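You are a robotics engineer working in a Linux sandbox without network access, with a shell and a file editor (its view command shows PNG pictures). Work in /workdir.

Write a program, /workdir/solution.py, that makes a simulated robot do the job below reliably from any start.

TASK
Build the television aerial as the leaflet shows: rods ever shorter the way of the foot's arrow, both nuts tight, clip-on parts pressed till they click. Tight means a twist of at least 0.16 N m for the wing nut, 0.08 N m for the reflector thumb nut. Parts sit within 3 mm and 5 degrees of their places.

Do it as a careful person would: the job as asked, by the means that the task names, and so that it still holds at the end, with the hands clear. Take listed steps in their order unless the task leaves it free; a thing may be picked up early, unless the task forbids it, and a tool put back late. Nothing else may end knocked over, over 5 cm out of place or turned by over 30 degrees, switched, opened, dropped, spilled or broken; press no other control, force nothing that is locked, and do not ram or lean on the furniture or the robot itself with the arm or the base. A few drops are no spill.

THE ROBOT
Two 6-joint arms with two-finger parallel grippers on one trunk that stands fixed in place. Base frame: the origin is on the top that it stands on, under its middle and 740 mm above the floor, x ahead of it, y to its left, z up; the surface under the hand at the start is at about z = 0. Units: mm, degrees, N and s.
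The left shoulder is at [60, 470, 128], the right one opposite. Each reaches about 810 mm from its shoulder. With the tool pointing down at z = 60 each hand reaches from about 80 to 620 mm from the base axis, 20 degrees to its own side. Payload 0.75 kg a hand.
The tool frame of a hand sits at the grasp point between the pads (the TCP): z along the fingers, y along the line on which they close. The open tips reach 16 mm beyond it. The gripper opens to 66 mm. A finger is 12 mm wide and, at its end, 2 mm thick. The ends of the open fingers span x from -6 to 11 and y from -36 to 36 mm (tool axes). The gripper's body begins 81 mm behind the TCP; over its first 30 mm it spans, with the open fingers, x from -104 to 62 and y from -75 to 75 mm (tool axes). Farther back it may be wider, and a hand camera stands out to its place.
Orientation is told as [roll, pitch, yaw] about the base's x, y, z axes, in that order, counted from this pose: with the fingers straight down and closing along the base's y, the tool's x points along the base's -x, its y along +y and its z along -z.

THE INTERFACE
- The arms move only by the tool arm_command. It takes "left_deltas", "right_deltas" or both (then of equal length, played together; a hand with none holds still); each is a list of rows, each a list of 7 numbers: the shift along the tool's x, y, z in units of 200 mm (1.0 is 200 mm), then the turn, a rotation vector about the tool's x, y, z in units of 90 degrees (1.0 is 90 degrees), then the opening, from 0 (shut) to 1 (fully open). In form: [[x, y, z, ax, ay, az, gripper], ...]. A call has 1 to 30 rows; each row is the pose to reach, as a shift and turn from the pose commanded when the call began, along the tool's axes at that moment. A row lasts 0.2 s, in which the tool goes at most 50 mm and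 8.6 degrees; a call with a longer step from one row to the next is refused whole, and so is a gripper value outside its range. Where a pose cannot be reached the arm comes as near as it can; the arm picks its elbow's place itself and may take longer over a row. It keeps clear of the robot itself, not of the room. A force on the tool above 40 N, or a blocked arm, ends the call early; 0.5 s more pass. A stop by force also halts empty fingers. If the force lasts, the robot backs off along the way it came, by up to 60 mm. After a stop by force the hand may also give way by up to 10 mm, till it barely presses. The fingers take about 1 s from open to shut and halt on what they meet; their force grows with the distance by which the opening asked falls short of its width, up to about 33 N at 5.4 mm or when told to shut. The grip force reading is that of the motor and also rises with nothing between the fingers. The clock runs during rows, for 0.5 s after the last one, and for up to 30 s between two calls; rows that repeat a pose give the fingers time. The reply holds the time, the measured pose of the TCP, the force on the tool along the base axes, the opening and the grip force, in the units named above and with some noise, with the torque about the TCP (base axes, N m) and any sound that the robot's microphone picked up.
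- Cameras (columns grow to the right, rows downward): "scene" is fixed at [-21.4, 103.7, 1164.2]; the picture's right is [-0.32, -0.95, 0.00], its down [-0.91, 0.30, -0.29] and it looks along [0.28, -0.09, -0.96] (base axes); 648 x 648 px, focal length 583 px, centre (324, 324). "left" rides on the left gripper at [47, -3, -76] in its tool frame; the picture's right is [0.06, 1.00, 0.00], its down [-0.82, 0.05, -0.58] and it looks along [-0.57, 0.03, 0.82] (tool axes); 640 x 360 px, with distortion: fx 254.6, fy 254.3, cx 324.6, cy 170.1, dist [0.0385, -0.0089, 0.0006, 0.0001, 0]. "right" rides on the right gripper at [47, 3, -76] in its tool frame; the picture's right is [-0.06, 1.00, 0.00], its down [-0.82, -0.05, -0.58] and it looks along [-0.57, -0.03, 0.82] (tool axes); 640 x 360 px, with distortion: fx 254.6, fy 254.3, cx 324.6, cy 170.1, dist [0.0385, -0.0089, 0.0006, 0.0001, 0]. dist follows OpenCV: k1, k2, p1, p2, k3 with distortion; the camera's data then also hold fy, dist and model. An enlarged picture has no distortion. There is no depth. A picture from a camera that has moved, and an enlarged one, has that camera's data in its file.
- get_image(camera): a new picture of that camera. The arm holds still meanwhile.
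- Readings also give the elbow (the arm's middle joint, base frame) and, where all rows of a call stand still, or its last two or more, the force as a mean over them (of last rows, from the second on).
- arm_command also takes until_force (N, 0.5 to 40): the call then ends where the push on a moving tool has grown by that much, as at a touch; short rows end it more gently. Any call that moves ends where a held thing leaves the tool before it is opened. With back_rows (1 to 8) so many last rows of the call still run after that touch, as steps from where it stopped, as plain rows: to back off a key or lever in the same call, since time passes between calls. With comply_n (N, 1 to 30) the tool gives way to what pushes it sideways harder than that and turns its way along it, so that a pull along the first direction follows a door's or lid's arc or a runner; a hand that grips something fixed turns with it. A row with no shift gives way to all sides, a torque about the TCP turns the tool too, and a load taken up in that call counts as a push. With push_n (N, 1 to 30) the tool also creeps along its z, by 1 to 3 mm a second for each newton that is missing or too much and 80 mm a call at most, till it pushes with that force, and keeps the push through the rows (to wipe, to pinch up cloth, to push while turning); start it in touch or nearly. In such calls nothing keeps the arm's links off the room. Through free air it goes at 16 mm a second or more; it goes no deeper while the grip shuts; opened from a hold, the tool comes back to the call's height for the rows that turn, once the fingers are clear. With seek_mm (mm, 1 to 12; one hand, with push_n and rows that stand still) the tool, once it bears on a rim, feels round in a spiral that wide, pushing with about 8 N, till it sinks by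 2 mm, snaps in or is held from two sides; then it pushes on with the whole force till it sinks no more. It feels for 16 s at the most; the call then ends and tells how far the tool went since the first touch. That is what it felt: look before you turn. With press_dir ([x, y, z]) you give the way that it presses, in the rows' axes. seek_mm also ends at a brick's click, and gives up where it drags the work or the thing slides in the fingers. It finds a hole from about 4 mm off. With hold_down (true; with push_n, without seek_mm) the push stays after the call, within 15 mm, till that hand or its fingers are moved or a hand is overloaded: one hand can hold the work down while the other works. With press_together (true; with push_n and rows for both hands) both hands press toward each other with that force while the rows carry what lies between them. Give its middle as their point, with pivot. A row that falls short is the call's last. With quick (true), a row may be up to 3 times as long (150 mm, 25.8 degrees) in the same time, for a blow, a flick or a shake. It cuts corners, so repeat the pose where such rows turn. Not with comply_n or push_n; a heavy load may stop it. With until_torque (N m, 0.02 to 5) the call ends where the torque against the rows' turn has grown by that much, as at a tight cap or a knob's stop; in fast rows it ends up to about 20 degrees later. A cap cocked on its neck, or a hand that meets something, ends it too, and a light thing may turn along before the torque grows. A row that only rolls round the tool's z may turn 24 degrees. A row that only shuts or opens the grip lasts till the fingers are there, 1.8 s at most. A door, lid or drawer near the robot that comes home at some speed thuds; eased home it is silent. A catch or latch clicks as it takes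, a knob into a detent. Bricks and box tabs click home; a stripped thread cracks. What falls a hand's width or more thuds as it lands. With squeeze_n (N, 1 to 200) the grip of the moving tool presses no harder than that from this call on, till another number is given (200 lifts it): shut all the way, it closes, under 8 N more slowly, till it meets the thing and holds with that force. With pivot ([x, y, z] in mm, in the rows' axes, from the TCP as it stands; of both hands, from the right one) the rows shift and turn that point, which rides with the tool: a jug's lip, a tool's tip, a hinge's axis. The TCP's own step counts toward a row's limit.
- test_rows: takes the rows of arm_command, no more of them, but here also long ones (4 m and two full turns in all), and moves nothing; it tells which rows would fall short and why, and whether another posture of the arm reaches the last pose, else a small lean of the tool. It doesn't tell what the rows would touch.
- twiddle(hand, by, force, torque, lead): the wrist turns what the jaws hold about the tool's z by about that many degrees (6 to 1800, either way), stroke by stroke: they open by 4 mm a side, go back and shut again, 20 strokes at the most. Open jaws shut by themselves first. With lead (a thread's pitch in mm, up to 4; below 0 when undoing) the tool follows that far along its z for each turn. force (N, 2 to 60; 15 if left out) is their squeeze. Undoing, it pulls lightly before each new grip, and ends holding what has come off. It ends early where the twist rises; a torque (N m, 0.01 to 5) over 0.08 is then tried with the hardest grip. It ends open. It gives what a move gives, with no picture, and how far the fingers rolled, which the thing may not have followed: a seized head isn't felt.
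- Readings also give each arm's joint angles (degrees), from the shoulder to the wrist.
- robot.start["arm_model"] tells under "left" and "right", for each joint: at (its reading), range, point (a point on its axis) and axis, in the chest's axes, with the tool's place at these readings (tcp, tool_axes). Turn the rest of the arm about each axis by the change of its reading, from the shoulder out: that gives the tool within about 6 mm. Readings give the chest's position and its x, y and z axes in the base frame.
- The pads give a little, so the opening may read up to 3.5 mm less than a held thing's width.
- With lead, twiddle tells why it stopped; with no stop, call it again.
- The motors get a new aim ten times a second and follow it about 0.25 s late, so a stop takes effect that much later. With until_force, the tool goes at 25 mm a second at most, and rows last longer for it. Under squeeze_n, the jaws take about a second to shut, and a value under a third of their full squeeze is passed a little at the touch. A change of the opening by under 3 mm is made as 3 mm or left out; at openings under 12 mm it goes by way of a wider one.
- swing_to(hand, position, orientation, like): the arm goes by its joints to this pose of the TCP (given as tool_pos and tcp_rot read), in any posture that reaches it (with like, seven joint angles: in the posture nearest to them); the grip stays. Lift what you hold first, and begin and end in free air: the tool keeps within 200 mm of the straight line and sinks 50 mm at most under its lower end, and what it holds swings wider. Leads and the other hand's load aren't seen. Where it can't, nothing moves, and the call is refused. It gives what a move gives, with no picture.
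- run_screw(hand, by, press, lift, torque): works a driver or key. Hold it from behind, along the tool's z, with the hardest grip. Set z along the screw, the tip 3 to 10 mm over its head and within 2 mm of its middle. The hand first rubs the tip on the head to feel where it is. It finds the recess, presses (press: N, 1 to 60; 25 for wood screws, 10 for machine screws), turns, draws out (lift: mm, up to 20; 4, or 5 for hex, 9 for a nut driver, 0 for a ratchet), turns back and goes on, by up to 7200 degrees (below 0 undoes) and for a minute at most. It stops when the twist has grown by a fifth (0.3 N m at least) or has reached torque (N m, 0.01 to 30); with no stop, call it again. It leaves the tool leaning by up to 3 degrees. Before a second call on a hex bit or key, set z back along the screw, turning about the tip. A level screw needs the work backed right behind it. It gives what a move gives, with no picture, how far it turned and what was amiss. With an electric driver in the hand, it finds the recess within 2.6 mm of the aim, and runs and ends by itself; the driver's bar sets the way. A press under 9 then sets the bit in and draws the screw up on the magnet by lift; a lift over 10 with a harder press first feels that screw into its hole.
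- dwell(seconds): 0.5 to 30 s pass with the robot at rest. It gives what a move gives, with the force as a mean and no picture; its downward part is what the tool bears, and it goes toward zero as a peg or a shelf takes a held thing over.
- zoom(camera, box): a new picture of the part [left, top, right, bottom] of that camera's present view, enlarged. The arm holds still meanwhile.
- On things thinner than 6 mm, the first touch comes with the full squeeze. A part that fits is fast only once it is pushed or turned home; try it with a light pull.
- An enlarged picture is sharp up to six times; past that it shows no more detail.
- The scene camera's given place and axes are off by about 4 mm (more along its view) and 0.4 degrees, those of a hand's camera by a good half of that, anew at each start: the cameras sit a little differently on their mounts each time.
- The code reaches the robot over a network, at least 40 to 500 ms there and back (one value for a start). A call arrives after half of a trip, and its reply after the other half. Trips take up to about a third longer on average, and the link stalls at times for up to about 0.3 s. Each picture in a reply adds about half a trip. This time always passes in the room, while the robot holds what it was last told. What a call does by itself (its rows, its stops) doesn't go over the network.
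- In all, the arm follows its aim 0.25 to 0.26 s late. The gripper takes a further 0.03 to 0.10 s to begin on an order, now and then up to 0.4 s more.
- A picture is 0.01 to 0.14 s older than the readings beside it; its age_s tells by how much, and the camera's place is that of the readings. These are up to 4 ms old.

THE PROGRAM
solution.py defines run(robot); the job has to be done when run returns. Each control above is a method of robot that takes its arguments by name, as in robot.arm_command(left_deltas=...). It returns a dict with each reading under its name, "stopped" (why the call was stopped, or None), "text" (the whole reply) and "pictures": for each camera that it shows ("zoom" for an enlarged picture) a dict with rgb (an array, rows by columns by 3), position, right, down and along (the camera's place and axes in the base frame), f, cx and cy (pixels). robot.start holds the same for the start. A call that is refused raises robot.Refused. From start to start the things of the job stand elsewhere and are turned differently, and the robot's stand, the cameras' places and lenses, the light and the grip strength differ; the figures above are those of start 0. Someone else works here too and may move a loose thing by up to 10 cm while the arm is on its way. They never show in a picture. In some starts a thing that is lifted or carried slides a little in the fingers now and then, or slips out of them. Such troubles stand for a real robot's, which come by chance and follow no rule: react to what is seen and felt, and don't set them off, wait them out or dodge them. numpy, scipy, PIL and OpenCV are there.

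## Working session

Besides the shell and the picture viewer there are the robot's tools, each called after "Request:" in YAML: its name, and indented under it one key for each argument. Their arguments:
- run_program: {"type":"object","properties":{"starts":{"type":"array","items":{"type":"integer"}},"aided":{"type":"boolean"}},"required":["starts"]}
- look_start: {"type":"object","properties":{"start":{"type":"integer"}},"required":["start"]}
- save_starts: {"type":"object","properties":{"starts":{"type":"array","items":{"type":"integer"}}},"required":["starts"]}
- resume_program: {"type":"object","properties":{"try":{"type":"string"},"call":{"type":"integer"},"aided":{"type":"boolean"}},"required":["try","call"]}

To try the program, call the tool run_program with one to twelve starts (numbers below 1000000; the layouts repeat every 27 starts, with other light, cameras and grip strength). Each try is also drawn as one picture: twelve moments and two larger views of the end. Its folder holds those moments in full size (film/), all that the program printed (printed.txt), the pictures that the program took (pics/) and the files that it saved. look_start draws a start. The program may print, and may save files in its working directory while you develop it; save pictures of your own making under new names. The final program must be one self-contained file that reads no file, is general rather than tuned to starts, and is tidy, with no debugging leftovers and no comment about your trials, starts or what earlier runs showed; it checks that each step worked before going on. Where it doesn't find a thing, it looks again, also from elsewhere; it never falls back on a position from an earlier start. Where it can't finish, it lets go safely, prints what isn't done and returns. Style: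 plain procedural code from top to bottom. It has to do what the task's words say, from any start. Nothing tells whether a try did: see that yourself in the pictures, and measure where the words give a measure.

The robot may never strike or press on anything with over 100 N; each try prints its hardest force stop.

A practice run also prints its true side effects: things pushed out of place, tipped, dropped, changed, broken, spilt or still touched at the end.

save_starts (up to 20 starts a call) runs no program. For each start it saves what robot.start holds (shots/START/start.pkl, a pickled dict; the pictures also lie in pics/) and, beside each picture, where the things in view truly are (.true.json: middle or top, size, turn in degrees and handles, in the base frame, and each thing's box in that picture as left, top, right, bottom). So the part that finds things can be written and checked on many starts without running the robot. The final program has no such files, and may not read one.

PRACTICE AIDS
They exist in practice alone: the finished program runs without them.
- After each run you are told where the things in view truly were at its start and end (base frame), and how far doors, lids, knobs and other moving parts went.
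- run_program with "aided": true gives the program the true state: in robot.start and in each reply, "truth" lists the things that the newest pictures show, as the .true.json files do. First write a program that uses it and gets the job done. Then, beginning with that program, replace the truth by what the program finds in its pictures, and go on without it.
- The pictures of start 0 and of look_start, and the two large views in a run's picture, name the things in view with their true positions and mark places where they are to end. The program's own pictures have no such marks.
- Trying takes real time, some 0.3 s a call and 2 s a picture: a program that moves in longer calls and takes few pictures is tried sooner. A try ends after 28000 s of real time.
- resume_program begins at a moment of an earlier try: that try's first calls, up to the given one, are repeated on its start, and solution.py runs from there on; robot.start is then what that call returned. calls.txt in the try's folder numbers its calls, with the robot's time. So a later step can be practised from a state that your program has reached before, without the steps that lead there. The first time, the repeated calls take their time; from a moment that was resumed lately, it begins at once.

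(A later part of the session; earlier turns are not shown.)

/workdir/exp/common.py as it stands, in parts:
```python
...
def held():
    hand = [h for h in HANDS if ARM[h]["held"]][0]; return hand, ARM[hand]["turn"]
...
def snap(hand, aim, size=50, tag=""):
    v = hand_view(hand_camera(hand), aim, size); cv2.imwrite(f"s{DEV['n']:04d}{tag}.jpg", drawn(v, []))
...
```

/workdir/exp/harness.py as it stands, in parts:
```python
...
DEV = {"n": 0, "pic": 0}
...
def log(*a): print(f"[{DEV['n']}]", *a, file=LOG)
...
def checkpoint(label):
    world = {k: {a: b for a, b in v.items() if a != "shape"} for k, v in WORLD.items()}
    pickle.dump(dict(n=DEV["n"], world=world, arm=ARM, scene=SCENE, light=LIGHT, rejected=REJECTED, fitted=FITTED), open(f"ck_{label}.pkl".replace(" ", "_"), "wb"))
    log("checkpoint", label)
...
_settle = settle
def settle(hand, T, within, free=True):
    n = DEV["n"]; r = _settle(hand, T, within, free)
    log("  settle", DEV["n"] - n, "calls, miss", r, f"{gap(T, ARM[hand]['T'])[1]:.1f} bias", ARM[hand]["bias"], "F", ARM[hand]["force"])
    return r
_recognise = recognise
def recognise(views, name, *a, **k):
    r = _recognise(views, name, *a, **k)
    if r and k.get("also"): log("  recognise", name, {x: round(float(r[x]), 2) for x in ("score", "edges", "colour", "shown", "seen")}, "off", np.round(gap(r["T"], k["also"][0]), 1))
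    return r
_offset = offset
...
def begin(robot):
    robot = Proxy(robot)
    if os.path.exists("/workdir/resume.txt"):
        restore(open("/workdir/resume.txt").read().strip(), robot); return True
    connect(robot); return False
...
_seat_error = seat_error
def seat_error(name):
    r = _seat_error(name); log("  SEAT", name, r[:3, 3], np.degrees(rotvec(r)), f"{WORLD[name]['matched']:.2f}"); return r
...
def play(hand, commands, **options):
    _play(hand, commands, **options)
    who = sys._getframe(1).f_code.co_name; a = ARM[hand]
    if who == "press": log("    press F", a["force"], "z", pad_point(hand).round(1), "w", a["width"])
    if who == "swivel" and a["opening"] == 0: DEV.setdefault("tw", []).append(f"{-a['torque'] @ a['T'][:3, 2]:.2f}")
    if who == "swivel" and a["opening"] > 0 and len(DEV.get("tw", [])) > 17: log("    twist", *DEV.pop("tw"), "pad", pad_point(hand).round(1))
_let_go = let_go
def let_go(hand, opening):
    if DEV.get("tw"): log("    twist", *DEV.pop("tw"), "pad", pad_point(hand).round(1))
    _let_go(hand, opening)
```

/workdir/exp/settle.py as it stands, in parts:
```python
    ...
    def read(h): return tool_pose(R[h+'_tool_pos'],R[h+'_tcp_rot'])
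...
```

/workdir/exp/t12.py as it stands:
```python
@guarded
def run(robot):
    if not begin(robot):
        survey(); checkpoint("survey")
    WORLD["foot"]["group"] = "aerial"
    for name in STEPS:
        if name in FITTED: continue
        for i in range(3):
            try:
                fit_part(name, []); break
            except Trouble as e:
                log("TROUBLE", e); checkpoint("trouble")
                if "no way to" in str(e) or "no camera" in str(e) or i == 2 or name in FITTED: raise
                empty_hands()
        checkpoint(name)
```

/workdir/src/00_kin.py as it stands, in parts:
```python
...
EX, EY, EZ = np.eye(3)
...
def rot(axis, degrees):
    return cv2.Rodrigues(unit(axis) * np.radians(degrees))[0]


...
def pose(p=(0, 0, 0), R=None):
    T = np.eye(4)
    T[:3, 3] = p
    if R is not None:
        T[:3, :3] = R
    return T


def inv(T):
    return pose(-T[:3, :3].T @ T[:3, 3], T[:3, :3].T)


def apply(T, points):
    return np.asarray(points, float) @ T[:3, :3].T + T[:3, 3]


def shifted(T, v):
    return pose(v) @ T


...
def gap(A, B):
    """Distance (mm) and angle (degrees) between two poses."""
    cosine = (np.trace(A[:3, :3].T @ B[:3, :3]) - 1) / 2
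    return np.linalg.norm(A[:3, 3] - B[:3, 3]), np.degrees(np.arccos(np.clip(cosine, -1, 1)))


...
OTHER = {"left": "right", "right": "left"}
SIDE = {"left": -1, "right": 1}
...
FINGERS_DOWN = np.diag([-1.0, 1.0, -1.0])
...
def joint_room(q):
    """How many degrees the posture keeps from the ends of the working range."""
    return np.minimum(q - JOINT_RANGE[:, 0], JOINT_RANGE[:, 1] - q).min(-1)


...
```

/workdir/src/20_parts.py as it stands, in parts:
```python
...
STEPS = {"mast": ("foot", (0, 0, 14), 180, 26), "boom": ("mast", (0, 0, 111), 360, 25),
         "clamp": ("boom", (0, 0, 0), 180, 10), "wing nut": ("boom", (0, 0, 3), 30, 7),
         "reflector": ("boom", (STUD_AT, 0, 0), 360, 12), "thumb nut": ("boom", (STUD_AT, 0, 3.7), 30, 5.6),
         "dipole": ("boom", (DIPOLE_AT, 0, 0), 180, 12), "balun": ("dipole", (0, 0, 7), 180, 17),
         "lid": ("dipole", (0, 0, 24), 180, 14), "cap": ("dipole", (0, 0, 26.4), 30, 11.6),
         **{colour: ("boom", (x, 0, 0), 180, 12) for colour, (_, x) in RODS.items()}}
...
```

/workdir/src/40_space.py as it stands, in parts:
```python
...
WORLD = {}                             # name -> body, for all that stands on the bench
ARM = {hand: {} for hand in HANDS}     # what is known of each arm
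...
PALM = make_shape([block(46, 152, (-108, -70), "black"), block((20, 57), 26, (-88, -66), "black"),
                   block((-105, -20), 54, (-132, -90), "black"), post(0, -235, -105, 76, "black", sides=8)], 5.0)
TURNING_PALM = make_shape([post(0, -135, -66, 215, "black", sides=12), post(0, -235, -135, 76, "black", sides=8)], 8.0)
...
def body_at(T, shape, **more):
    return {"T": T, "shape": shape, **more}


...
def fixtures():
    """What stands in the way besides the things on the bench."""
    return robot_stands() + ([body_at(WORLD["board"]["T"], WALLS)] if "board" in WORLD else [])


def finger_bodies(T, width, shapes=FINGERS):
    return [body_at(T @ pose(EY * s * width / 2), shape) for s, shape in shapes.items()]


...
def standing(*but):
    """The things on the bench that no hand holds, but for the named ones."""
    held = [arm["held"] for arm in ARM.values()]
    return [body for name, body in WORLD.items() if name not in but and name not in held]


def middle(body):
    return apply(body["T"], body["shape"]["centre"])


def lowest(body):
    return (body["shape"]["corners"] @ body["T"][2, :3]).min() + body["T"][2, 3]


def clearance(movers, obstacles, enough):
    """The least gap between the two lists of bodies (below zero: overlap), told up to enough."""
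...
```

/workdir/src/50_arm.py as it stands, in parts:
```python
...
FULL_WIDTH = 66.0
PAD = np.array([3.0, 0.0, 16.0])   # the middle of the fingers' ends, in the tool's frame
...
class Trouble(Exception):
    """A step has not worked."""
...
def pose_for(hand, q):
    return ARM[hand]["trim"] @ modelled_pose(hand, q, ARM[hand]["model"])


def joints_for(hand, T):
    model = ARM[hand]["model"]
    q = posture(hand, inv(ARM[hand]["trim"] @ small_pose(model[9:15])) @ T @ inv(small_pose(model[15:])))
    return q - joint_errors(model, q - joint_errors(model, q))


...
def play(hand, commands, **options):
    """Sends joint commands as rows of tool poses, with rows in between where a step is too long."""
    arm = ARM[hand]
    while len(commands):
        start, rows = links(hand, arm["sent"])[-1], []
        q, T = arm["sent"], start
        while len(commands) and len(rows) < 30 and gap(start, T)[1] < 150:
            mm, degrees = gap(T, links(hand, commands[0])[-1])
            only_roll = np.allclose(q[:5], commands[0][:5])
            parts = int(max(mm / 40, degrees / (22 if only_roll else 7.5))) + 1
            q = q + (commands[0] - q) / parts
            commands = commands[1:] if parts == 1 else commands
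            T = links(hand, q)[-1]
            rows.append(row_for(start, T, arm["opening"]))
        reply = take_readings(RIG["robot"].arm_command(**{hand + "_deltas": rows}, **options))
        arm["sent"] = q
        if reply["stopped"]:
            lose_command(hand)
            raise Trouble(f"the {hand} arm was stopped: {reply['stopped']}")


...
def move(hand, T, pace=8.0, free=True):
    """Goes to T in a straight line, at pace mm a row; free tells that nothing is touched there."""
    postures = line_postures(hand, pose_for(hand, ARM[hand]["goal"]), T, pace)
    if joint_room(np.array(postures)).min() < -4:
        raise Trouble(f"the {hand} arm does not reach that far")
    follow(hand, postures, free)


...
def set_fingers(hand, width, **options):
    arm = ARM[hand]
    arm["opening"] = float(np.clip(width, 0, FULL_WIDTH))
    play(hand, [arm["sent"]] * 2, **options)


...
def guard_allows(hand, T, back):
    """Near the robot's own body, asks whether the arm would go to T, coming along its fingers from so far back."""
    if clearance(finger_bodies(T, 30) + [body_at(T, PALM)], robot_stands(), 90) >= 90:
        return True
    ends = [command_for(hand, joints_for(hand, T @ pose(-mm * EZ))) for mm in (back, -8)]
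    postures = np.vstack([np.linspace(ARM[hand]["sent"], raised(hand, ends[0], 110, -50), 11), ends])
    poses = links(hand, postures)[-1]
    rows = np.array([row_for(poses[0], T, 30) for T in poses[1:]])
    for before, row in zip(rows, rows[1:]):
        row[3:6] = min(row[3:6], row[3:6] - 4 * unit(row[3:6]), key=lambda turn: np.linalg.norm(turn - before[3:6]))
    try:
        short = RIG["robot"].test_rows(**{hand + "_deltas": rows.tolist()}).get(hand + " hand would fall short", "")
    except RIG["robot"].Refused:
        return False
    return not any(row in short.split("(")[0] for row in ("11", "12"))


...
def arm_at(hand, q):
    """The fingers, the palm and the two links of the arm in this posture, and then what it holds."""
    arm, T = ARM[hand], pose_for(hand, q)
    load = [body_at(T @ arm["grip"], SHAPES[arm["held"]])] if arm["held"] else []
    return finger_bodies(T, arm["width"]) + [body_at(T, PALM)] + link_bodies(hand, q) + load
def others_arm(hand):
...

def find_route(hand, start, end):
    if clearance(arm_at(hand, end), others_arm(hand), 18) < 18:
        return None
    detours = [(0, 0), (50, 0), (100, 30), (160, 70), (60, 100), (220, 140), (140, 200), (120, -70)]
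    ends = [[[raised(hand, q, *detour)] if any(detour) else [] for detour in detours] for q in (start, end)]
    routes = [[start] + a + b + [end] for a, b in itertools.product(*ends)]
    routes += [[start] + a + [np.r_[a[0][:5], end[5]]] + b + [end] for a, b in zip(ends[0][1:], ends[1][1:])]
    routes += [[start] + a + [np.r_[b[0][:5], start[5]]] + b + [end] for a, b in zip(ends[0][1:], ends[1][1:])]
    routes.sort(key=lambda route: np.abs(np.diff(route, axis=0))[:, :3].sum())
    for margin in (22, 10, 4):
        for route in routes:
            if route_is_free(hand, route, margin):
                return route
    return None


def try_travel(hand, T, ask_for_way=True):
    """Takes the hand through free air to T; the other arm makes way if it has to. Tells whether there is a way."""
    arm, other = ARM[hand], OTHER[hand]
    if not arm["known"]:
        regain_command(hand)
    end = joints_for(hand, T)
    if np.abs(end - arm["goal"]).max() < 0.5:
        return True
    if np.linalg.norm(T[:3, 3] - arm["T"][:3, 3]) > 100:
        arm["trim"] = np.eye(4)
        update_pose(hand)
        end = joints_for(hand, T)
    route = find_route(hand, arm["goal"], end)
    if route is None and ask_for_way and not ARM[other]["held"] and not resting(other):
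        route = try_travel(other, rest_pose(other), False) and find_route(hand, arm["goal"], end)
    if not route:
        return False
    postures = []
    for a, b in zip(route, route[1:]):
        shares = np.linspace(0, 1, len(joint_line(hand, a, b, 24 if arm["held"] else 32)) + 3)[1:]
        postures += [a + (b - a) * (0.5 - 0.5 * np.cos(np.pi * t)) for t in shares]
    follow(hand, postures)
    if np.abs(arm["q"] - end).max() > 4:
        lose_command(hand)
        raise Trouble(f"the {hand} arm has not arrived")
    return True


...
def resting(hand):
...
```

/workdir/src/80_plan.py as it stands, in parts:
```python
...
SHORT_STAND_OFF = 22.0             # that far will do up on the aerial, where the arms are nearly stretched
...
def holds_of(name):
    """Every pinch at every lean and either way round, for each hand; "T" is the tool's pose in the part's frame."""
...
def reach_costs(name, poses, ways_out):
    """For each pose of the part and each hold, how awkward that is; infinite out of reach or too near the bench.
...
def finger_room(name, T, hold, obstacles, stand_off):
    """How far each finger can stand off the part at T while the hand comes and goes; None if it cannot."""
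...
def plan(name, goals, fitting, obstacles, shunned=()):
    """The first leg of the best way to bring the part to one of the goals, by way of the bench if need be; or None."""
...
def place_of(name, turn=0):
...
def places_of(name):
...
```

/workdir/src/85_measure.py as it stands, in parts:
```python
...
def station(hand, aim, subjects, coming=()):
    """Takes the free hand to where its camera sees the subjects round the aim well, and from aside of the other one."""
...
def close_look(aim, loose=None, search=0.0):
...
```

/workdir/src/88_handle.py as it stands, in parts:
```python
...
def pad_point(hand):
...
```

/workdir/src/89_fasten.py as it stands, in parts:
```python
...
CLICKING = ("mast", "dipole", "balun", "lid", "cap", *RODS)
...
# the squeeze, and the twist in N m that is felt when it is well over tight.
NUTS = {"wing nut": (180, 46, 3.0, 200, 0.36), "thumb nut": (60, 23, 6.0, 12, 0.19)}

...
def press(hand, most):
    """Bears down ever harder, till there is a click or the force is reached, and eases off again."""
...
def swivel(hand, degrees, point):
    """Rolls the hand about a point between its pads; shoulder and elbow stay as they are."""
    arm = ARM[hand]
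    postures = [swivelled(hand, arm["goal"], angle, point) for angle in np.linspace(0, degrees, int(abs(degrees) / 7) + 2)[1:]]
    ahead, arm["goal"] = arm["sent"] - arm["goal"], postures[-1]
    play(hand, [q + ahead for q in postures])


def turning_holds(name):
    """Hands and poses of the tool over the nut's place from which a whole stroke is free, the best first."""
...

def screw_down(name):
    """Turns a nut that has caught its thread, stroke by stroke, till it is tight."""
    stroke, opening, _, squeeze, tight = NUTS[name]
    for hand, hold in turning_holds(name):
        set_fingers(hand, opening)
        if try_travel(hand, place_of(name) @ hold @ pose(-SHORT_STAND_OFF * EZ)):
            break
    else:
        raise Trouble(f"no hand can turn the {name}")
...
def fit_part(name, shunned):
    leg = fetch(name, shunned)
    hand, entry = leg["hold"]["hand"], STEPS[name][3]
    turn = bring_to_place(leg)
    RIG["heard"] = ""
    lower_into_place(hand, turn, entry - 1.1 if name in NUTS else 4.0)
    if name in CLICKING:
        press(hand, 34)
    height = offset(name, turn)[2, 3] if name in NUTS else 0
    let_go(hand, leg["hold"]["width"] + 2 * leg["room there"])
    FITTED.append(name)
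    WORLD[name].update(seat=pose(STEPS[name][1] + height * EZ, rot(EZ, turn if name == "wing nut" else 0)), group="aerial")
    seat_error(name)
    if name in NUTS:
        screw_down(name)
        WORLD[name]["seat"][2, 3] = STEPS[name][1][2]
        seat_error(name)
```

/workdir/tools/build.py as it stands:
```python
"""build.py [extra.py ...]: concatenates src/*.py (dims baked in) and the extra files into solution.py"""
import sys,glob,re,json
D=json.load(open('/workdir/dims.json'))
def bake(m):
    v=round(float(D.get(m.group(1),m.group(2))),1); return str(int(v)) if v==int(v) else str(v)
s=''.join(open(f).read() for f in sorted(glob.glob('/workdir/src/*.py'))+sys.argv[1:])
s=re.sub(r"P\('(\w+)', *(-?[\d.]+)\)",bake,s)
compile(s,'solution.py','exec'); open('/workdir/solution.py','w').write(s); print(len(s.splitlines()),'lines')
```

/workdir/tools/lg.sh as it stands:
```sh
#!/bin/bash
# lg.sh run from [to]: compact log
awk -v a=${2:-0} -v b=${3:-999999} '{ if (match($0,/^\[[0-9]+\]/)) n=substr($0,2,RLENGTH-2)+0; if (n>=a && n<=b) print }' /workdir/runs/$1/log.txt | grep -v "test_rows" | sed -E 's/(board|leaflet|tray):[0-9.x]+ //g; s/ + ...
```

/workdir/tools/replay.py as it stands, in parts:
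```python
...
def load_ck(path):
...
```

```bash
cd /workdir; W=170 tools/lg.sh 030_start1 0 | grep -E "SEAT|TROUBLE|press|twist|heard|fit_part|Error|offset" | head -90
```

```text
[43] > fit_part mast []
[106] offset mast [ 0.76 -0.01 18.07] [-0.23 0.16 -0.08]
[107] offset mast [ 0.61 -0.12 9.66] [-0.16 -0.1 -0.09]
[108] offset mast [0.63 0.09 1.85] [-0.3 -0.1 -0.09]
[108] > press right 34
[109] ! arm_command {'heard': 'snap'}
[109] press F [ 2. -0.3 15.1] z [377.4 35. 62.8] w 19.0
[110] press F [-2.1 -6.2 -3.1] z [377.3 35.3 62.8] w 19.0
[116] SEAT mast [ 0.03 0.05 -0.04] [-0.09 -0.02 -0.72] 0.88
[116] > fit_part boom []
[151] offset boom [ 0.34 -0.32 18.61] [ 0.01 -0.02 0.06]
[152] offset boom [-0.52 -0.58 8.3 ] [-0.1 0.15 -0.15]
[153] offset boom [-0.39 -0.07 0.4 ] [-0.1 0.15 -0.08]
[159] SEAT boom [-0.31 -0.22 0.13] [-0.45 0.33 0.05] 0.93
[159] > fit_part clamp []
[190] offset clamp [0.3 0.58 0.14] [-0.15 -0.3 0.1 ]
[196] SEAT clamp [0.05 0.3 0.01] [ 0.04 -0.06 -0.07] 0.97
[196] > fit_part wing nut []
[403] offset wing nut [ 0.2 -0.46 5.12] [-0.36 -0.54 -0.08]
[403] offset wing nut [ 0.2 -0.46 5.12] [-0.36 -0.54 -0.08]
[409] SEAT wing nut [ 0.6 -0.01 5.17] [-0.01 -0.36 59.07] 0.90
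[449] twist -0.00 -0.02 0.01 0.02 0.04 0.02 0.05 0.05 0.08 0.03 0.07 0.03 0.04 0.03 0.03 -0.00 0.02 0.04 pad [373.1 37.8 142.2]
[479] twist 0.01 0.09 0.05 0.05 0.01 0.04 0.04 0.04 0.04 0.06 0.03 0.05 0.08 0.11 0.06 0.04 0.02 0.07 pad [371.7 36.5 138.8]
[509] twist 0.10 0.07 0.04 0.06 0.03 0.03 0.04 0.02 0.07 0.07 0.04 0.03 0.06 0.04 0.06 0.05 0.01 -0.00 pad [373. 38.7 132.1]
[515] twist -0.14 0.06 0.75 0.59 pad [372. 38.3 134.9]
[521] SEAT wing nut [-0.35 -0.02 1.63] [ 1.57 1.18 147.4 ] 0.44
[521] > fit_part reflector []
[550] offset reflector [-0.22 -0.22 3.84] [-0.14 -0. -0.06]
[556] SEAT reflector [ 0.24 -0.61 4.31] [-0.09 1.48 0.36] 0.46
[556] > fit_part thumb nut []
[723] offset thumb nut [-0.26 -0.46 5.72] [-0.55 0.47 -0.08]
[725] offset thumb nut [ 0.11 -0.34 5.71] [-0.76 0.56 -0.01]
[727] offset thumb nut [-1.28 -0.92 5.48] [-0.64 0.36 -0. ]
[735] offset thumb nut [1.19 0.42 4.35] [-0.29 0.4 0.02]
[735] offset thumb nut [1.19 0.42 4.35] [-0.29 0.4 0.02]
[741] SEAT thumb nut [ 0.17 -0.23 4.11] [-0. 0.13 2.35] 0.69
[741] < screw_down TROUBLE no hand can turn the thumb nut
[741] < fit_part TROUBLE no hand can turn the thumb nut
[741] TROUBLE no hand can turn the thumb nut
 fit_part(name, []); break
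 File "solution.py", line 2213, in fit_part
```

```bash
cd /workdir && awk '{print $4}' runs/030_start1/calls.txt | sort | uniq -c; W=130 tools/lg.sh 030_start1 196 405 | grep -E "plan|test_rows" | awk '{print $1,$2,$3,$4,$5,$6,$7,$8,$9,$10,$11,$12,$13,$14,$15,$16,$17}' | (head -14; echo; tail -8);  W=130 tools/lg.sh 030_start1 556 725 | grep -E "plan|station|checkp"; grep -c test_rows runs/030_start1/log.txt; ls -l --time-style=full-iso runs/030_start1/o*.jpg | awk '{print substr($7,1,8), substr($9,17,5)}' | tr '\n' ' '
```

```text
    310 arm_command
      2 swing_to
    266 test_rows
    163 zoom
[201] > plan wing nut [12] True [23] []        
[206] < plan leg(wing nut,right,w35.5,room 6,legs 2)          
[226] > plan wing nut [12] True [23] []        
[357] < plan leg(wing nut,right,w35.5,room 6,legs 2)          
[381] > plan wing nut [12] True [23] []        
[381] < plan leg(wing nut,left,w13.8,room 6,legs 1)          

[556] checkpoint reflector
[560] > plan thumb nut [12] True [23] []
[641] < plan leg(thumb nut,right,w16.1,room 6,legs 2)
[663] > plan thumb nut [12] True [23] []
[691] < plan leg(thumb nut,left,w16.1,room 6,legs 1)
[709] > station right [376.02 205.69 143.46] [2] [4]
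186
04:16:34 o0048 04:16:43 o0063 04:16:54 o0070 04:17:28 o0083 04:17:36 o0089 04:17:48 o0096 04:18:13 o0104 04:18:38 o0116 04:18:57 o0124 04:19:10 o0133 04:19:23 o0141 04:19:45 o0149 04:20:06 o0159 04:20:13 o0163 04:20:20 o0169 04:20:32 o0178 04:21:06 o0188 04:21:21 o0196 04:21:31 o0201 04:21:39 o0210 04:21:49 o0217 04:22:13 o0226 04:23:02 o0362 04:23:14 o0370 04:23:40 o0381 04:23:48 o0386 04:23:58 o0393 04:24:24 o0401 04:24:40 o0409 04:24:55 o0418 04:29:10 o0521 04:29:20 o0528 04:29:26 o0534 04:29:35 o0541 04:29:47 o0548 04:30:00 o0556 04:30:08 o0560 04:30:34 o0646 04:30:43 o0653 04:31:07 o0663 04:31:17 o0695 04:31:29 o0707 04:31:49 o0717 04:31:53 o0721 04:32:19 o0733 04:32:31 o0741 
```

```bash
cd /workdir && grep test_rows runs/030_start1/log.txt | cut -d' ' -f5- | sort | uniq -c | sort -rn | head -12; W=170 tools/lg.sh 030_start1 206 386 | grep -v test_rows | grep -E "plan|put_d|inspect|moved" | cut -c1-120
```

```text
     49 ! test_rows {'left hand would fall short': 'row 11, 12 (row 11: the arm would meet the other arm; shor
     30 ! test_rows {'right hand would fall short': 'row 4, 5, 6, 7, 8, 9, 10, 11, 12 (row 4: the arm would me
     30 ! test_rows {'left hand would fall short': 'row 12 (row 12: the arm would meet the other arm; short by
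     14 ! test_rows {'right hand would fall short': 'row 5, 6, 7, 8, 9, 10, 11, 12 (row 5: the arm would meet 
     13 ! test_rows {'left hand would fall short': 'row 8, 9, 10, 11, 12 (row 8: the arm would meet the other 
     12 ! test_rows {'left hand would fall short': 'row 9, 10, 11, 12 (row 9: the arm would meet the other arm
     11 ! test_rows {'left hand would fall short': 'row 10 (row 10: the arm would meet the other arm; short by
     10 ! test_rows {'left hand would fall short': 'row 9, 10, 11 (row 9: the arm would meet the other arm; sh
      6 ! test_rows {'left hand would fall short': "row 12 (row 12: the arm would meet the robot's body; short
      5 ! test_rows {'left hand would fall short': 'row 10, 11 (row 10: the arm would meet the other arm; shor
      2 ! test_rows {'left hand would fall short': 'row 7, 8, 9, 10, 11, 12 (row 7: the arm would meet the oth
      1 ! test_rows {'right hand would fall short': 'row 11, 12 (row 11: the arm would meet the other arm; sho
[206] < plan leg(wing nut,right,w35.5,room 6,legs 2)
[210] observe right d[-0.13 0.16 -0.01]/0.0 red:0.95x37 yellow:0.98x324 green:0.93x42 wing nut:0.84x550 thumb nut:0.99x1
[217] > put_down leg(wing nut,right,w35.5,room 6,legs 2)
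[222] > inspect wing nut
[226] observe left d[-1.06 -0.24 0.55]/0.2 foot:0.86x497 boom:0.94x220 orange:0.83x500 green:0.44x110 white:0.59x226 win
[226] observe left d[0.04 0.05 0.01]/0.0 foot:0.86x497 boom:0.94x220 orange:0.83x500 green:0.44x110 white:0.59x226 wing 
[226] < inspect True
[226] > plan wing nut [12] True [23] []
[357] < plan leg(wing nut,right,w35.5,room 6,legs 2)
[362] observe right d[-0.03 0.19 0.29]/0.3 foot:0.82x406 dipole:0.93x493 reflector:0.78x367 lid:0.96x486 balun:0.77x500 
[370] > put_down leg(wing nut,right,w35.5,room 6,legs 2)
[374] > inspect wing nut
[381] observe left d[-0.11 -0.34 0.17]/0.2 wing nut:0.88x600 moved [1.95 0.56 0.02]/1.5
[381] observe left d[0.03 0.04 0.02]/0.0 wing nut:0.89x600 moved [-0.01 0.02 -0.09]/0.7
[381] < inspect True
[381] > plan wing nut [12] True [23] []
[381] < plan leg(wing nut,left,w13.8,room 6,legs 1)
[386] observe left d[ 0.11 0.27 -1.29]/0.2 foot:0.80x500 wing nut:0.95x578 mast:0.86x133 moved [ 0.3 -0.38 0.08]/0.7
```

```bash
cd /workdir && cat > exp/t11.py <<'E'
@guarded
def run(robot):
    begin(robot)
    hand, turn = held(); arm = ARM[hand]
    move(hand, shifted(arm["T"], 4 * EZ), 3); p0 = pad_point(hand); q0 = arm["q"]
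    def rep(tag): log(tag, (pad_point(hand) - p0).round(1), (arm["q"] - q0)[:5], arm["force"])
    for i in range(8): play(hand, [arm["sent"]] * 2); rep("still")
    for i in range(3): play(hand, [arm["sent"]] * 20); rep("long")
    for i in range(8):
        s = arm["sent"]; play(hand, [s + np.eye(6)[5] * a for a in (-20, -40, -60, -40, -20, 0)]); rep("roll")
    for i in range(6):
        swivel(hand, 90, PAD); swivel(hand, -90, PAD); rep("swivel")
E
echo /workdir/runs/025_start1/ck_aimed.pkl > resume.txt; python tools/build.py exp/harness.py exp/common.py exp/t11.py
```

```text
2365 lines
```

Request:
resume_program:
  try: "025_start1"
  call: 322

```text
start 1: the program ran to its end; ended at 653 s after 32 calls; force stops 0; side effects: aerial wing nut is still touched; picture: runs/031_start1/film.png
truly, at the start (base frame, mm): aerial boom middle [205.0, 20.0, 20.0], turned -90.0 degrees; boom clamp middle [113.0, -293.0, 6.0], turned -138.0 degrees; reflector grid middle [388.0, 418.0, 58.0], turned -86.0 degrees; balun board middle [400.0, 285.0, 24.0], turned -90.0 degrees; aerial mast middle [168.0, 307.0, 18.0], turned 142.0 degrees; wing nut middle [213.0, -397.0, 15.0], turned 169.0 degrees; red aerial rod middle [385.0, -330.0, 21.0], turned -90.0 degrees; orange aerial rod middle [385.0, -225.0, 21.0], turned -90.0 degrees; yellow aerial rod middle [385.0, -400.0, 21.0], turned -90.0 degrees; green aerial rod middle [385.0, -295.0, 21.0], turned -90.0 degrees; blue aerial rod middle [385.0, -365.0, 21.0], turned -90.0 degrees; white aerial rod middle [385.0, -260.0, 21.0], turned -90.0 degrees; reflector thumb nut middle [273.0, -269.0, 15.0], turned 37.0 degrees; dipole loop middle [360.0, 350.0, 26.0], turned -90.0 degrees; grey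 dipole lid middle [315.0, 285.0, 13.0], turned -90.0 degrees; aerial foot middle [365.0, 30.0, 28.0], turned -90.0 degrees
truly, at the end (base frame, mm): aerial boom middle [365.0, 31.0, 132.0], turned -90.0 degrees; boom clamp middle [365.0, 31.0, 132.0], turned 90.0 degrees; reflector grid middle [388.0, 418.0, 58.0], turned -86.0 degrees; balun board middle [400.0, 285.0, 24.0], turned -90.0 degrees; aerial mast middle [365.0, 30.0, 84.0], turned 90.0 degrees; wing nut middle [366.0, 32.0, 168.0], turned 89.0 degrees; red aerial rod middle [385.0, -330.0, 21.0], turned -90.0 degrees; orange aerial rod middle [385.0, -225.0, 21.0], turned -90.0 degrees; yellow aerial rod middle [385.0, -400.0, 21.0], turned -90.0 degrees; green aerial rod middle [385.0, -295.0, 21.0], turned -90.0 degrees; blue aerial rod middle [385.0, -365.0, 21.0], turned -90.0 degrees; white aerial rod middle [385.0, -260.0, 21.0], turned -90.0 degrees; reflector thumb nut middle [273.0, -269.0, 15.0], turned 37.0 degrees; dipole loop middle [360.0, 350.0, 26.0], turned -90.0 degrees; grey dipole lid middle [315.0, 285.0, 13.0], turned -90.0 degrees; red dust cap middle [508.0, 296.0, 17.0], turned -93.0 degrees
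calls 354 cpu 1
```

```bash
cd /workdir && W=130 tools/lg.sh 031_start1 0
```

```text
[324] still [-0. -0. 0.1] [-0.02 -0.1 0.17 0.06 -0.15] [ 1.52 -1.7 0.02]
[325] still [-0.1 -0. 0.2] [-0.01 -0.12 0.17 0.06 -0.14] [ 1.59 -1.9 0.21]
[326] still [-0.1 -0. 0.4] [-0.01 -0.11 0.11 0.06 -0.09] [ 1.31 -1.59 0.12]
[327] still [-0.1 -0. 0.5] [-0.01 -0.1 0.08 0.05 -0.07] [ 1.24 -1.5 0.21]
[328] still [-0. 0.1 0.7] [-0.03 -0.1 0.04 0.05 -0.03] [ 1.07 -1.4 -0.22]
[329] still [-0. -0. 0.8] [-0.02 -0.06 -0.05 0.05 0.02] [ 1.02 -1.43 -0.15]
[330] still [-0. -0. 1.] [-0.02 -0.05 -0.11 0.05 0.07] [ 1.3 -1.42 -0.19]
[331] still [-0.1 -0. 1.1] [-0.01 -0.06 -0.1 0.05 0.08] [ 1.45 -1.37 -0.21]
[332] long [-0.1 -0. 1.4] [-0. -0.23 0.14 0.03 -0.14] [ 1.19 -1.6 -0.16]
[333] long [-0.2 -0.1 1.8] [ 0.01 -0.19 -0. 0.02 -0.03] [ 0.94 -1.25 -0.12]
[334] long [-0.5 -0.2 2. ] [ 0.02 -0.35 0.24 0.08 -0.2 ] [ 0.86 -1.06 -0.06]
[335] roll [-1. 0.8 -1.1] [-0.01 -0.27 0.69 0.12 -0.25] [-1. 3.1 -3.6]
[336] roll [-0.9 1. 2.6] [ 0.02 -0.35 0.13 0. 0.21] [-0.1 -1.1 -0.9]
[337] roll [-0.2 0.6 -0.5] [ 0. -0.16 0.38 -0.05 -0.15] [ 0.9 -2.8 0.2]
[338] roll [-0.5 1.3 0.4] [ 0.02 -0.45 0.74 -0.14 -0.27] [ 4.3 -4.6 1.8]
[339] roll [-0.9 1.1 -0. ] [ 0.02 -0.41 0.75 -0.05 -0.26] [ 1.5 -3.8 1.1]
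[340] roll [-0.9 1. -0.3] [ 0.01 -0.51 0.98 0.01 -0.49] [ 2.4 -4.1 -0.3]
[341] roll [-1.3 1.6 2.4] [-0. -0.44 0.32 0.03 0.24] [-0.1 0.8 -0.6]
[342] roll [-0.5 0.7 1.8] [ 0.01 -0.41 0.39 -0.03 -0.14] [ 2.6 -3.5 0.2]
[344] swivel [ 0.1 2.4 -0.1] [-0.08 -0.56 1.02 -0.19 -0.34] [-0.2 0.7 -1.9]
[346] swivel [0. 1.7 2.1] [-0.04 -0.53 0.54 -0.17 -0.12] [ 4.5 -6.1 1.3]
[348] swivel [-0.3 1.8 1.5] [-0.05 -0.6 0.8 -0.08 -0.26] [-3.3 4.5 -2.6]
[350] swivel [-0.1 1.9 2.5] [-0.08 -0.53 0.47 -0.08 -0. ] [-2.6 3.6 -3. ]
[352] swivel [0.3 1.2 2. ] [-0.08 -0.58 0.66 -0.06 -0.37] [ 2.4 -4. 1.7]
[354] swivel [0.5 1.6 4.2] [-0.03 -0.54 0.15 -0.28 0.08] [-3.2 5.7 -3. ]
[354] checkpoint end
[354] cpu 1
```

```bash
cd /workdir && export OMP_NUM_THREADS=1 && cat > /tmp/d1.py <<'E'
import sys; sys.path.insert(0,'/workdir/tools')
from replay import *
import dev
load_ck('/workdir/runs/030_start1/ck_end.pkl')
name='thumb nut'
WORLD['reflector']['T']=place_of('reflector')
place=place_of(name); print(place.round(2))
for lean in (0,5,10,15,20,25):
  out=[]
  for roll in (0,15,30,45,60,90):
    r=[]
    for yaw in (0,180):
      T=place@pose(6*EZ, rot(EY,lean)@rot(EZ,yaw+roll)@FINGERS_DOWN)@pose(-PAD)
      ob=[WORLD['reflector']]
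      r.append(f"{clearance(finger_bodies(T,23),ob,9):.0f}/{clearance([body_at(T,PALM)],ob,20):.0f}")
    out.append(','.join(r))
  print(lean,out, joints_for('left',T).round())
print(len(list(turning_holds(name))))
E
python /tmp/d1.py
```

```text
[[ -0.02   1.    -0.   374.82]
 [ -1.    -0.02   0.04 205.39]
 [  0.04   0.     1.   129.4 ]
 [  0.     0.     0.     1.  ]]
0 ['3/3,-1/7', '-3/3,-6/7', '-6/3,-7/7', '-11/3,-11/7', '-12/7,-12/7', '-11/7,-11/7'] [  42.   10.   93.   -2.   76. -138.]
5 ['5/6,5/10', '1/6,-3/9', '-3/6,-6/9', '-7/6,-10/9', '-8/9,-10/9', '-4/10,-4/10'] [  44.   12.   90.   -5.   80. -135.]
10 ['4/8,4/15', '4/8,2/12', '1/8,-2/12', '-3/9,-6/12', '-4/12,-5/12', '1/13,1/13'] [  46.   15.   87.   -9.   84. -133.]
15 ['4/11,4/20', '4/11,3/18', '3/11,3/14', '0/12,-3/14', '-0/14,-1/14', '3/14,3/14'] [  48.   17.   83.  -12.   89. -131.]
20 ['4/14,3/20', '3/15,3/20', '2/14,2/17', '2/17,2/17', '2/17,2/18', '2/17,2/17'] [  49.   20.   80.  -15.   93. -130.]
25 ['3/17,3/20', '3/17,2/20', '2/17,1/20', '1/20,1/20', '1/20,1/20', '1/20,1/20'] [  51.   23.   77.  -18.   97. -129.]
68
```

```bash
cd /workdir && python - <<'E'
import sys; sys.path.insert(0,'tools'); from ed import *
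f='src/50_arm.py'
sub(f,'''    return not any(row in short.split("(")[0] for row in ("11", "12"))''','''    return "other arm" in short or not any(row in short.split("(")[0] for row in ("11", "12"))''')
sub(f,'''(22 if only_roll else 7.5)''','''(22 if only_roll or options.get("quick") else 7.5)''')
sub(f,'''    if clearance(arm_at(hand, end), others_arm(hand), 18) < 18:
        return None
''','''    if clearance(arm_at(hand, end), others_arm(hand), apart) < apart:
        return None
''')
sub(f,'def find_route(hand, start, end):','def find_route(hand, start, end, apart=18):')
sub(f,'''    route = find_route(hand, arm["goal"], end)
    if route is None and ask_for_way and not ARM[other]["held"] and not resting(other):''','''    may_ask = ask_for_way and not ARM[other]["held"] and not ARM[other]["among"] and not resting(other)
    route = find_route(hand, arm["goal"], end, 50 if may_ask else 18)
    if route is None and may_ask:''')
sub(f,'''def settle(hand, T, within, free=True):
    """Goes to T, and again while the fingertips miss it by more than so many mm along the tool's axes."""
    for _ in range(5):
        move(hand, T, 3.0, free)
        miss = apply(inv(T) @ ARM[hand]["T"], PAD) - PAD
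        if np.all(np.abs(miss) < within):
            break
    return miss
''','''def settle(hand, T, within, free=True):
    """Goes to T, and again while the fingertips miss it by more than so many mm along the tool's axes."""
    for tries in range(6):
        miss = apply(inv(T) @ ARM[hand]["T"], PAD) - PAD
        if tries == 5 or np.all(np.abs(miss) < within) and gap(T, ARM[hand]["T"])[1] < 2.5:
            return miss
        move(hand, T, 3.0, free)
''')
f='src/89_fasten.py'
sub(f,'int(abs(degrees) / 7) + 2','int(abs(degrees) / 16) + 2')
sub(f,'''    play(hand, [q + ahead for q in postures])''','''    play(hand, [q + ahead for q in postures], quick=True)''')
cut(f,'def screw_down(name):','def seat_error','''def reach_nut(name):
    """Brings a hand's open fingers round the nut, while the other hand watches."""
    for hand, hold in turning_holds(name):
        set_fingers(hand, NUTS[name][1])
        if try_travel(hand, place_of(name) @ hold @ pose(-SHORT_STAND_OFF * EZ)):
            aim, tool = middle(WORLD[name]), place_of(name) @ hold
            ARM[hand]["among"] = NUTS[name][1]
            station(OTHER[hand], aim, [WORLD[name], WORLD["boom"]], finger_bodies(tool, FULL_WIDTH) + [body_at(tool, TURNING_PALM)])
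            close_look(aim, search=4)
            settle(hand, place_of(name) @ hold, (2, 2, 1.5))
            return hand
    raise Trouble(f"no hand can turn the {name}")


def screw_down(name):
    """Turns a nut that has caught its thread, stroke by stroke, till it feels tight in two grips running."""
    stroke, opening, _, squeeze, tight = NUTS[name]
    hand, point, angle, firm = reach_nut(name), PAD - 4 * EZ, 0, 0
    arm = ARM[hand]
    for _ in range(4000 // (stroke // 4 if stroke > 90 else stroke // 2)):
        if arm["opening"] > 0:
            settle(hand, pose_for(hand, arm["goal"]), (2.5, 2.5, 1.7))
            set_fingers(hand, 0, squeeze_n=squeeze)
        step = min(12 if firm else 45, stroke - angle)
        swivel(hand, step, point)
        angle, firm = angle + step, (firm + 1) * (-arm["torque"] @ arm["T"][:3, 2] > tight)
        WORLD[name]["seat"] = WORLD[name]["seat"] @ pose(R=rot(EZ, -step))
        if firm or angle == stroke:
            set_fingers(hand, opening, squeeze_n=200)
        if firm == 2:
            break
        if angle == stroke:
            swivel(hand, -stroke, point)
            angle = 0
    let_go(hand, opening)
    if firm < 2:
        raise Trouble(f"the {name} does not get tight")


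''')
sub(f,'"thumb nut": (60, 23, 6.0, 12, 0.19)','"thumb nut": (80, 23, 6.5, 12, 0.19)')
sub(f,'''    if name in CLICKING:
        press(hand, 34)''','''    if name not in NUTS:
        press(hand, 34 if name in CLICKING else 22)''')
sub('exp/harness.py','''    log("  settle", DEV''','''    if DEV["n"] > n: log("  settle", DEV''')
sub('exp/harness.py','''DEV.setdefault("tw", []).append(f"{-a['torque'] @ a['T'][:3, 2]:.2f}")''','''DEV.setdefault("tw", []).append(f"{-a['torque'] @ a['T'][:3, 2]:.2f}"); DEV["w"] = a["width"]''')
sub('exp/harness.py','''"pad", pad_point(hand).round(1))
_let''','''"pad", pad_point(hand).round(1), DEV["w"])
_let''')
sub('exp/t12.py','''        checkpoint(name)''','''        checkpoint(name)
        if name == os.environ.get("LAST", LAST): break''')
sub('exp/t12.py','@guarded','LAST = "thumb nut"\n@guarded')
E
sed -i 's/^LAST = .*/LAST = "cap"/' exp/t12.py; echo /workdir/runs/030_start1/ck_clamp.pkl > resume.txt; python tools/build.py exp/harness.py exp/common.py exp/t12.py
```

```text
2375 lines
```

Request:
resume_program:
  try: "030_start1"
  call: 196

```text
start 1: the program ran to its end; ended at 1379 s after 633 calls; force stops 0; side effects: none; picture: runs/032_start1/film.png
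truly, at the start (base frame, mm): aerial boom middle [205.0, 20.0, 20.0], turned -90.0 degrees; boom clamp middle [113.0, -293.0, 6.0], turned -138.0 degrees; reflector grid middle [388.0, 418.0, 58.0], turned -86.0 degrees; balun board middle [400.0, 285.0, 24.0], turned -90.0 degrees; aerial mast middle [168.0, 307.0, 18.0], turned 142.0 degrees; wing nut middle [213.0, -397.0, 15.0], turned 169.0 degrees; red aerial rod middle [385.0, -330.0, 21.0], turned -90.0 degrees; orange aerial rod middle [385.0, -225.0, 21.0], turned -90.0 degrees; yellow aerial rod middle [385.0, -400.0, 21.0], turned -90.0 degrees; green aerial rod middle [385.0, -295.0, 21.0], turned -90.0 degrees; blue aerial rod middle [385.0, -365.0, 21.0], turned -90.0 degrees; white aerial rod middle [385.0, -260.0, 21.0], turned -90.0 degrees; reflector thumb nut middle [273.0, -269.0, 15.0], turned 37.0 degrees; dipole loop middle [360.0, 350.0, 26.0], turned -90.0 degrees; grey dipole lid middle [315.0, 285.0, 13.0], turned -90.0 degrees; aerial foot middle [365.0, 30.0, 28.0], turned -90.0 degrees
truly, at the end (base frame, mm): aerial boom middle [365.0, 31.0, 130.0], turned -91.0 degrees; boom clamp middle [365.0, 31.0, 131.0], turned 90.0 degrees; reflector grid middle [369.0, 215.0, 171.0], turned -91.0 degrees; balun board middle [400.0, 285.0, 24.0], turned -90.0 degrees; aerial mast middle [365.0, 30.0, 83.0], turned 89.0 degrees; wing nut middle [365.0, 30.0, 145.0], turned 81.0 degrees; red aerial rod middle [385.0, -330.0, 21.0], turned -90.0 degrees; orange aerial rod middle [385.0, -225.0, 21.0], turned -90.0 degrees; yellow aerial rod middle [385.0, -400.0, 21.0], turned -90.0 degrees; green aerial rod middle [385.0, -295.0, 21.0], turned -90.0 degrees; blue aerial rod middle [385.0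, -365.0, 21.0], turned -90.0 degrees; white aerial rod middle [385.0, -260.0, 21.0], turned -90.0 degrees; reflector thumb nut middle [368.0, 201.0, 143.0], turned 74.0 degrees; dipole loop middle [360.0, 350.0, 26.0], turned -90.0 degrees; grey dipole lid middle [315.0, 285.0, 13.0], turned -90.0 degrees; aerial foot middle [365.0, 30.0, 28.0], turned -90.0 degrees
Traceback (most recent call last):
  File "solution.py", line 2265, in g
    try: r = f(*a, **k)
             ~^^^^^^^^^
  File "solution.py", line 2192, in screw_down
    raise Trouble(f"the {name} does not get tight")
<run_path>.Trouble: the thumb nut does not get tight
calls 829 cpu 35
```

```bash
cd /workdir; W=170 tools/lg.sh 032_start1 0 | grep -E "SEAT|TROUBLE|press|twist|heard|fit_part|Error|offset" | head -90
```

```text
[196] > fit_part wing nut []
[252] offset wing nut [-1.3 -0.6 4.97] [-0.25 -0.41 0.1 ]
[252] offset wing nut [-1.3 -0.6 4.97] [-0.25 -0.41 0.1 ]
[258] SEAT wing nut [0.32 0.04 5.15] [-0.02 0.06 55.24] 0.90
[310] twist 0.04 0.09 0.03 0.03 0.02 0.07 0.04 0.03 0.06 0.05 0.06 0.04 0.06 0.04 0.03 0.02 0.06 0.05 0.03 0.05 pad [372.5 38.6 136.5] 12.0
[357] twist 0.07 0.03 0.03 0.04 0.03 0.07 0.04 0.03 0.04 0.08 0.01 0.03 0.08 0.04 0.05 0.04 0.03 0.07 0.02 0.03 pad [372.3 37.9 143.7] 12.0
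[392] twist 0.07 0.05 -0.01 0.04 0.03 0.06 0.00 0.01 0.05 0.03 0.04 0.04 0.19 0.43 0.55 pad [372.8 38.2 138.2]
[398] SEAT wing nut [0.34 0.22 0.09] [ 3.18 -1.02 135.61] 0.47
[398] > fit_part reflector []
[427] offset reflector [-0.26 -0.27 4.83] [-0.04 0.01 -0.13]
[428] offset reflector [-0.57 -0.33 -0.53] [ 0.06 -0.08 0.03]
[428] > press left 22
[429] press F [-2. 0.6 10.5] z [375.3 240.2 201.7] w 10.9
[430] press F [ 1.4 -2.2 19. ] z [375.3 240.3 201.6] w 10.9
[431] press F [-1. 1.4 19.8] z [375.3 240.4 201.6] w 10.9
[432] press F [ 0.5 -0.4 28.1] z [375.6 240.5 201.4] w 10.9
[433] press F [-2.3 0.4 25.8] z [375.6 240.5 201.4] w 10.9
[434] press F [-0.7 0.1 0. ] z [375.5 240.3 201.8] w 10.9
[440] SEAT reflector [-0.29 -0.34 -0.1 ] [-0.13 -0.05 -0.16] 0.93
[440] > fit_part thumb nut []
[554] offset thumb nut [ 0.1 -0. 4.26] [ 0.27 0.38 -0.02]
[554] offset thumb nut [ 0.1 -0. 4.26] [ 0.27 0.38 -0.02]
[560] SEAT thumb nut [ 0.06 -0.07 4.23] [-0.2 0.21 3.38] 0.90
[618] twist -0.03 0.11 0.03 0.07 0.00 0.06 0.03 0.06 0.01 0.06 -0.02 0.06 0.01 0.07 0.02 0.05 0.03 0.05 pad [374. 205.7 144. ] 15.7
[663] twist 0.01 0.05 -0.01 0.07 -0.01 0.06 -0.04 0.04 0.01 0.04 -0.01 0.08 -0.06 0.12 0.01 0.08 -0.11 0.04 pad [373.3 205.4 143.9] 15.4
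[708] twist 0.01 0.06 -0.06 0.08 -0.02 0.07 -0.06 0.09 -0.03 0.08 0.03 0.07 -0.02 0.02 0.02 0.07 -0.03 0.02 pad [373.9 205.5 143.4] 15.1
[753] twist 0.00 0.04 -0.03 0.16 -0.05 0.13 0.01 0.17 -0.01 0.11 0.03 0.12 -0.01 0.11 0.01 0.14 0.02 0.10 pad [373.2 204.4 142.7] 15.4
[798] twist 0.02 0.11 0.00 0.11 0.02 0.12 0.02 0.10 -0.02 0.16 0.02 0.13 0.01 0.16 -0.02 0.12 0.05 0.16 pad [374.5 204.8 142.5] 15.4
[827] twist 0.06 0.12 0.03 0.09 -0.01 0.15 0.03 0.11 0.01 0.16 pad [373.6 205.4 142.1]
[829] < screw_down TROUBLE the thumb nut does not get tight
[829] < fit_part TROUBLE the thumb nut does not get tight
[829] TROUBLE the thumb nut does not get tight
 fit_part(name, []); break
 File "solution.py", line 2218, in fit_part
```

```bash
cd /workdir && python - <<'E'
import sys; sys.path.insert(0,'tools'); from ed import *
f='src/89_fasten.py'
sub(f,'''    if name not in NUTS:
        press(hand, 34 if name in CLICKING else 22)''','''    if name in CLICKING:
        press(hand, 34)''')
s=open('exp/t12.py').read()
s=s.replace('''    for name in STEPS:''','''    name = "thumb nut"; WORLD[name]["seat"][2, 3] = 3.7; seat_error(name)
    hand = reach_nut(name); arm = ARM[hand]; point = PAD - 4 * EZ
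    swivel(hand, 20, point)
    for squeeze in (12, 20, 200, 200, 200, 200):
        settle(hand, pose_for(hand, arm["goal"]), (2.5, 2.5, 1.3)); set_fingers(hand, 0, squeeze_n=squeeze); out = []
        for i in range(8):
            swivel(hand, 5, point); out.append(f"{-arm['torque'] @ arm['T'][:3, 2]:.2f}/{SIDE[hand] * (arm['sent'] - arm['q'])[5]:.1f}")
        snap(OTHER[hand], middle(WORLD[name]), 40)
        play(hand, [arm["sent"]] * 8)
        log("  twist", squeeze, *out, f"then {-arm['torque'] @ arm['T'][:3, 2]:.2f}", "w", arm["width"], apply(inv(place_of(name)), pad_point(hand)).round(1)); DEV["tw"] = []
        set_fingers(hand, 23, squeeze_n=200); swivel(hand, -40, point)
    let_go(hand, 23); checkpoint("thumb nut")
    for name in STEPS:''')
open('exp/t13.py','w').write(s.replace('"cap"','"white"'))
E
echo /workdir/runs/032_start1/ck_end.pkl > resume.txt; python tools/build.py exp/harness.py exp/common.py exp/t13.py && export OMP_NUM_THREADS=1 && cat > /tmp/d1.py <<'E'
import sys; sys.path.insert(0,'/workdir/tools')
from replay import *
import dev
load_ck('/workdir/runs/032_start1/ck_end.pkl')
dev.guard_allows=lambda *a: True
for name in list(STEPS)[6:]:
    obs=standing(name)+fixtures(); leg=plan(name,places_of(name),True,obs)
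    if leg is None: print(name,'NONE')
    else:
        h=leg['hold']; T0=WORLD[name]['T']@h['T']; T1=leg['to']@leg['stands']['T']; tl=lambda T:np.degrees(np.arccos(-T[2,2]))
        print(name,h['hand'],leg['legs'],h['width'],round(tl(T0)),round(tl(T1)),leg['room'],leg['room there'],joints_for(h['hand'],T1).round())
    WORLD[name]['T']=place_of(name)
E
python /tmp/d1.py
```

```text
2387 lines
dipole left 1 38 0 0 6 6 [  48.   17.   81.   -3.   82. -131.]
balun left 1 9.4 10 10 6 6 [ 42.  15.  82.   7.  81. 102.]
lid NONE
cap left 1 16 2 0 6 6 [47. 17. 76. -2. 86. 47.]
red right 2 14 0 0 6 6 [ 71.  32.  80.   0.  70. 132.]
orange right 1 14 10 10 6 6 [  59.   38.   49.   -9.   91. -119.]
yellow right 1 14 0 0 6 6 [  54.   34.   55.    0.   93. -125.]
green right 1 14 0 0 6 6 [  51.   26.   68.    0.   88. -128.]
blue right 1 14 0 0 6 6 [  48.   19.   78.    0.   84. -131.]
white right 1 14 10 10 6 6 [41. 20. 78.  7. 91. 41.]
```

```bash
cd /workdir && export OMP_NUM_THREADS=1 && cat > /tmp/d1.py <<'E'
import sys; sys.path.insert(0,'/workdir/tools')
from replay import *
import dev
load_ck('/workdir/runs/032_start1/ck_end.pkl')
for name in ('dipole','balun'): WORLD[name]['T']=place_of(name)
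name='lid'; T=WORLD[name]['T']; print(T.round(2), lowest(WORLD[name]))
holds=holds_of(name)
poses=np.array([T,*places_of(name)])
c=reach_costs(name,poses,[(10,45)])
for i,h in enumerate(holds):
    if h['fits'] and h['hand']=='left' and i%36 in (0,1): print(i,h['hand'],h['clear'],c[:,i].round(1), [finger_room(name,p,h,standing(name)+fixtures(),22) for p in poses])
E
sed -i 's/^load_ck/dev.guard_allows=lambda *a: True\nload_ck/' /tmp/d1.py; python /tmp/d1.py
```

```text
[[ -0.01  -1.    -0.01 321.33]
 [  1.    -0.01  -0.01 289.85]
 [  0.01  -0.01   1.    15.34]
 [  0.     0.     0.     1.  ]] 7.646218509797227
0 left True [0. 0. 0.] [None, 6, 6]
1 left True [0.2 0.2 0.2] [None, 6, 6]
36 left True [0. 0. 0.] [None, 6, 6]
37 left True [inf 0.2 0.2] [None, 6, 6]
72 left True [0. 0. 0.] [6, 6, 6]
73 left True [inf 0.2 0.2] [6, 6, 6]
108 left True [0. 0. 0.] [None, 6, 6]
109 left True [inf 0.2 0.2] [None, 6, 6]
```

```bash
cd /workdir && export OMP_NUM_THREADS=1 && cat >> /tmp/d1.py <<'E'
obs=standing(name)+fixtures()
print(plan(name,places_of(name),True,obs) is None)
for i in (0,36,72,108):
    h=holds[i]; tool=T@h['T']
    for w in (h['width'],h['width']+5):
        f=finger_bodies(tool,w); print(i,w,[round(lowest(b),1) for b in f],{n:round(clearance(f,[b],3),1) for n,b in WORLD.items() if clearance(f,[b],3)<3}, joint_room(joints_for('left',tool)).round())
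E
python /tmp/d1.py | tail -9
```

```text
True
0 43.1 [np.float64(9.6), np.float64(9.4)] {'board': np.float64(1.4), 'lid': np.float64(-0.2)} 40.0
0 48.1 [np.float64(9.6), np.float64(9.3)] {'board': np.float64(1.4), 'lid': np.float64(2.2)} 40.0
36 43.1 [np.float64(9.4), np.float64(9.6)] {'board': np.float64(1.4), 'lid': np.float64(-0.2)} 31.0
36 48.1 [np.float64(9.4), np.float64(9.7)] {'board': np.float64(1.4), 'lid': np.float64(2.2)} 31.0
72 49.1 [np.float64(9.3), np.float64(9.7)] {'board': np.float64(1.4), 'lid': np.float64(-0.2)} 39.0
72 54.1 [np.float64(9.3), np.float64(9.7)] {'board': np.float64(1.4), 'lid': np.float64(2.3)} 39.0
108 49.1 [np.float64(9.7), np.float64(9.3)] {'board': np.float64(1.4), 'lid': np.float64(-0.2)} 40.0
108 54.1 [np.float64(9.7), np.float64(9.3)] {'board': np.float64(1.4), 'lid': np.float64(2.3)} 40.0
```

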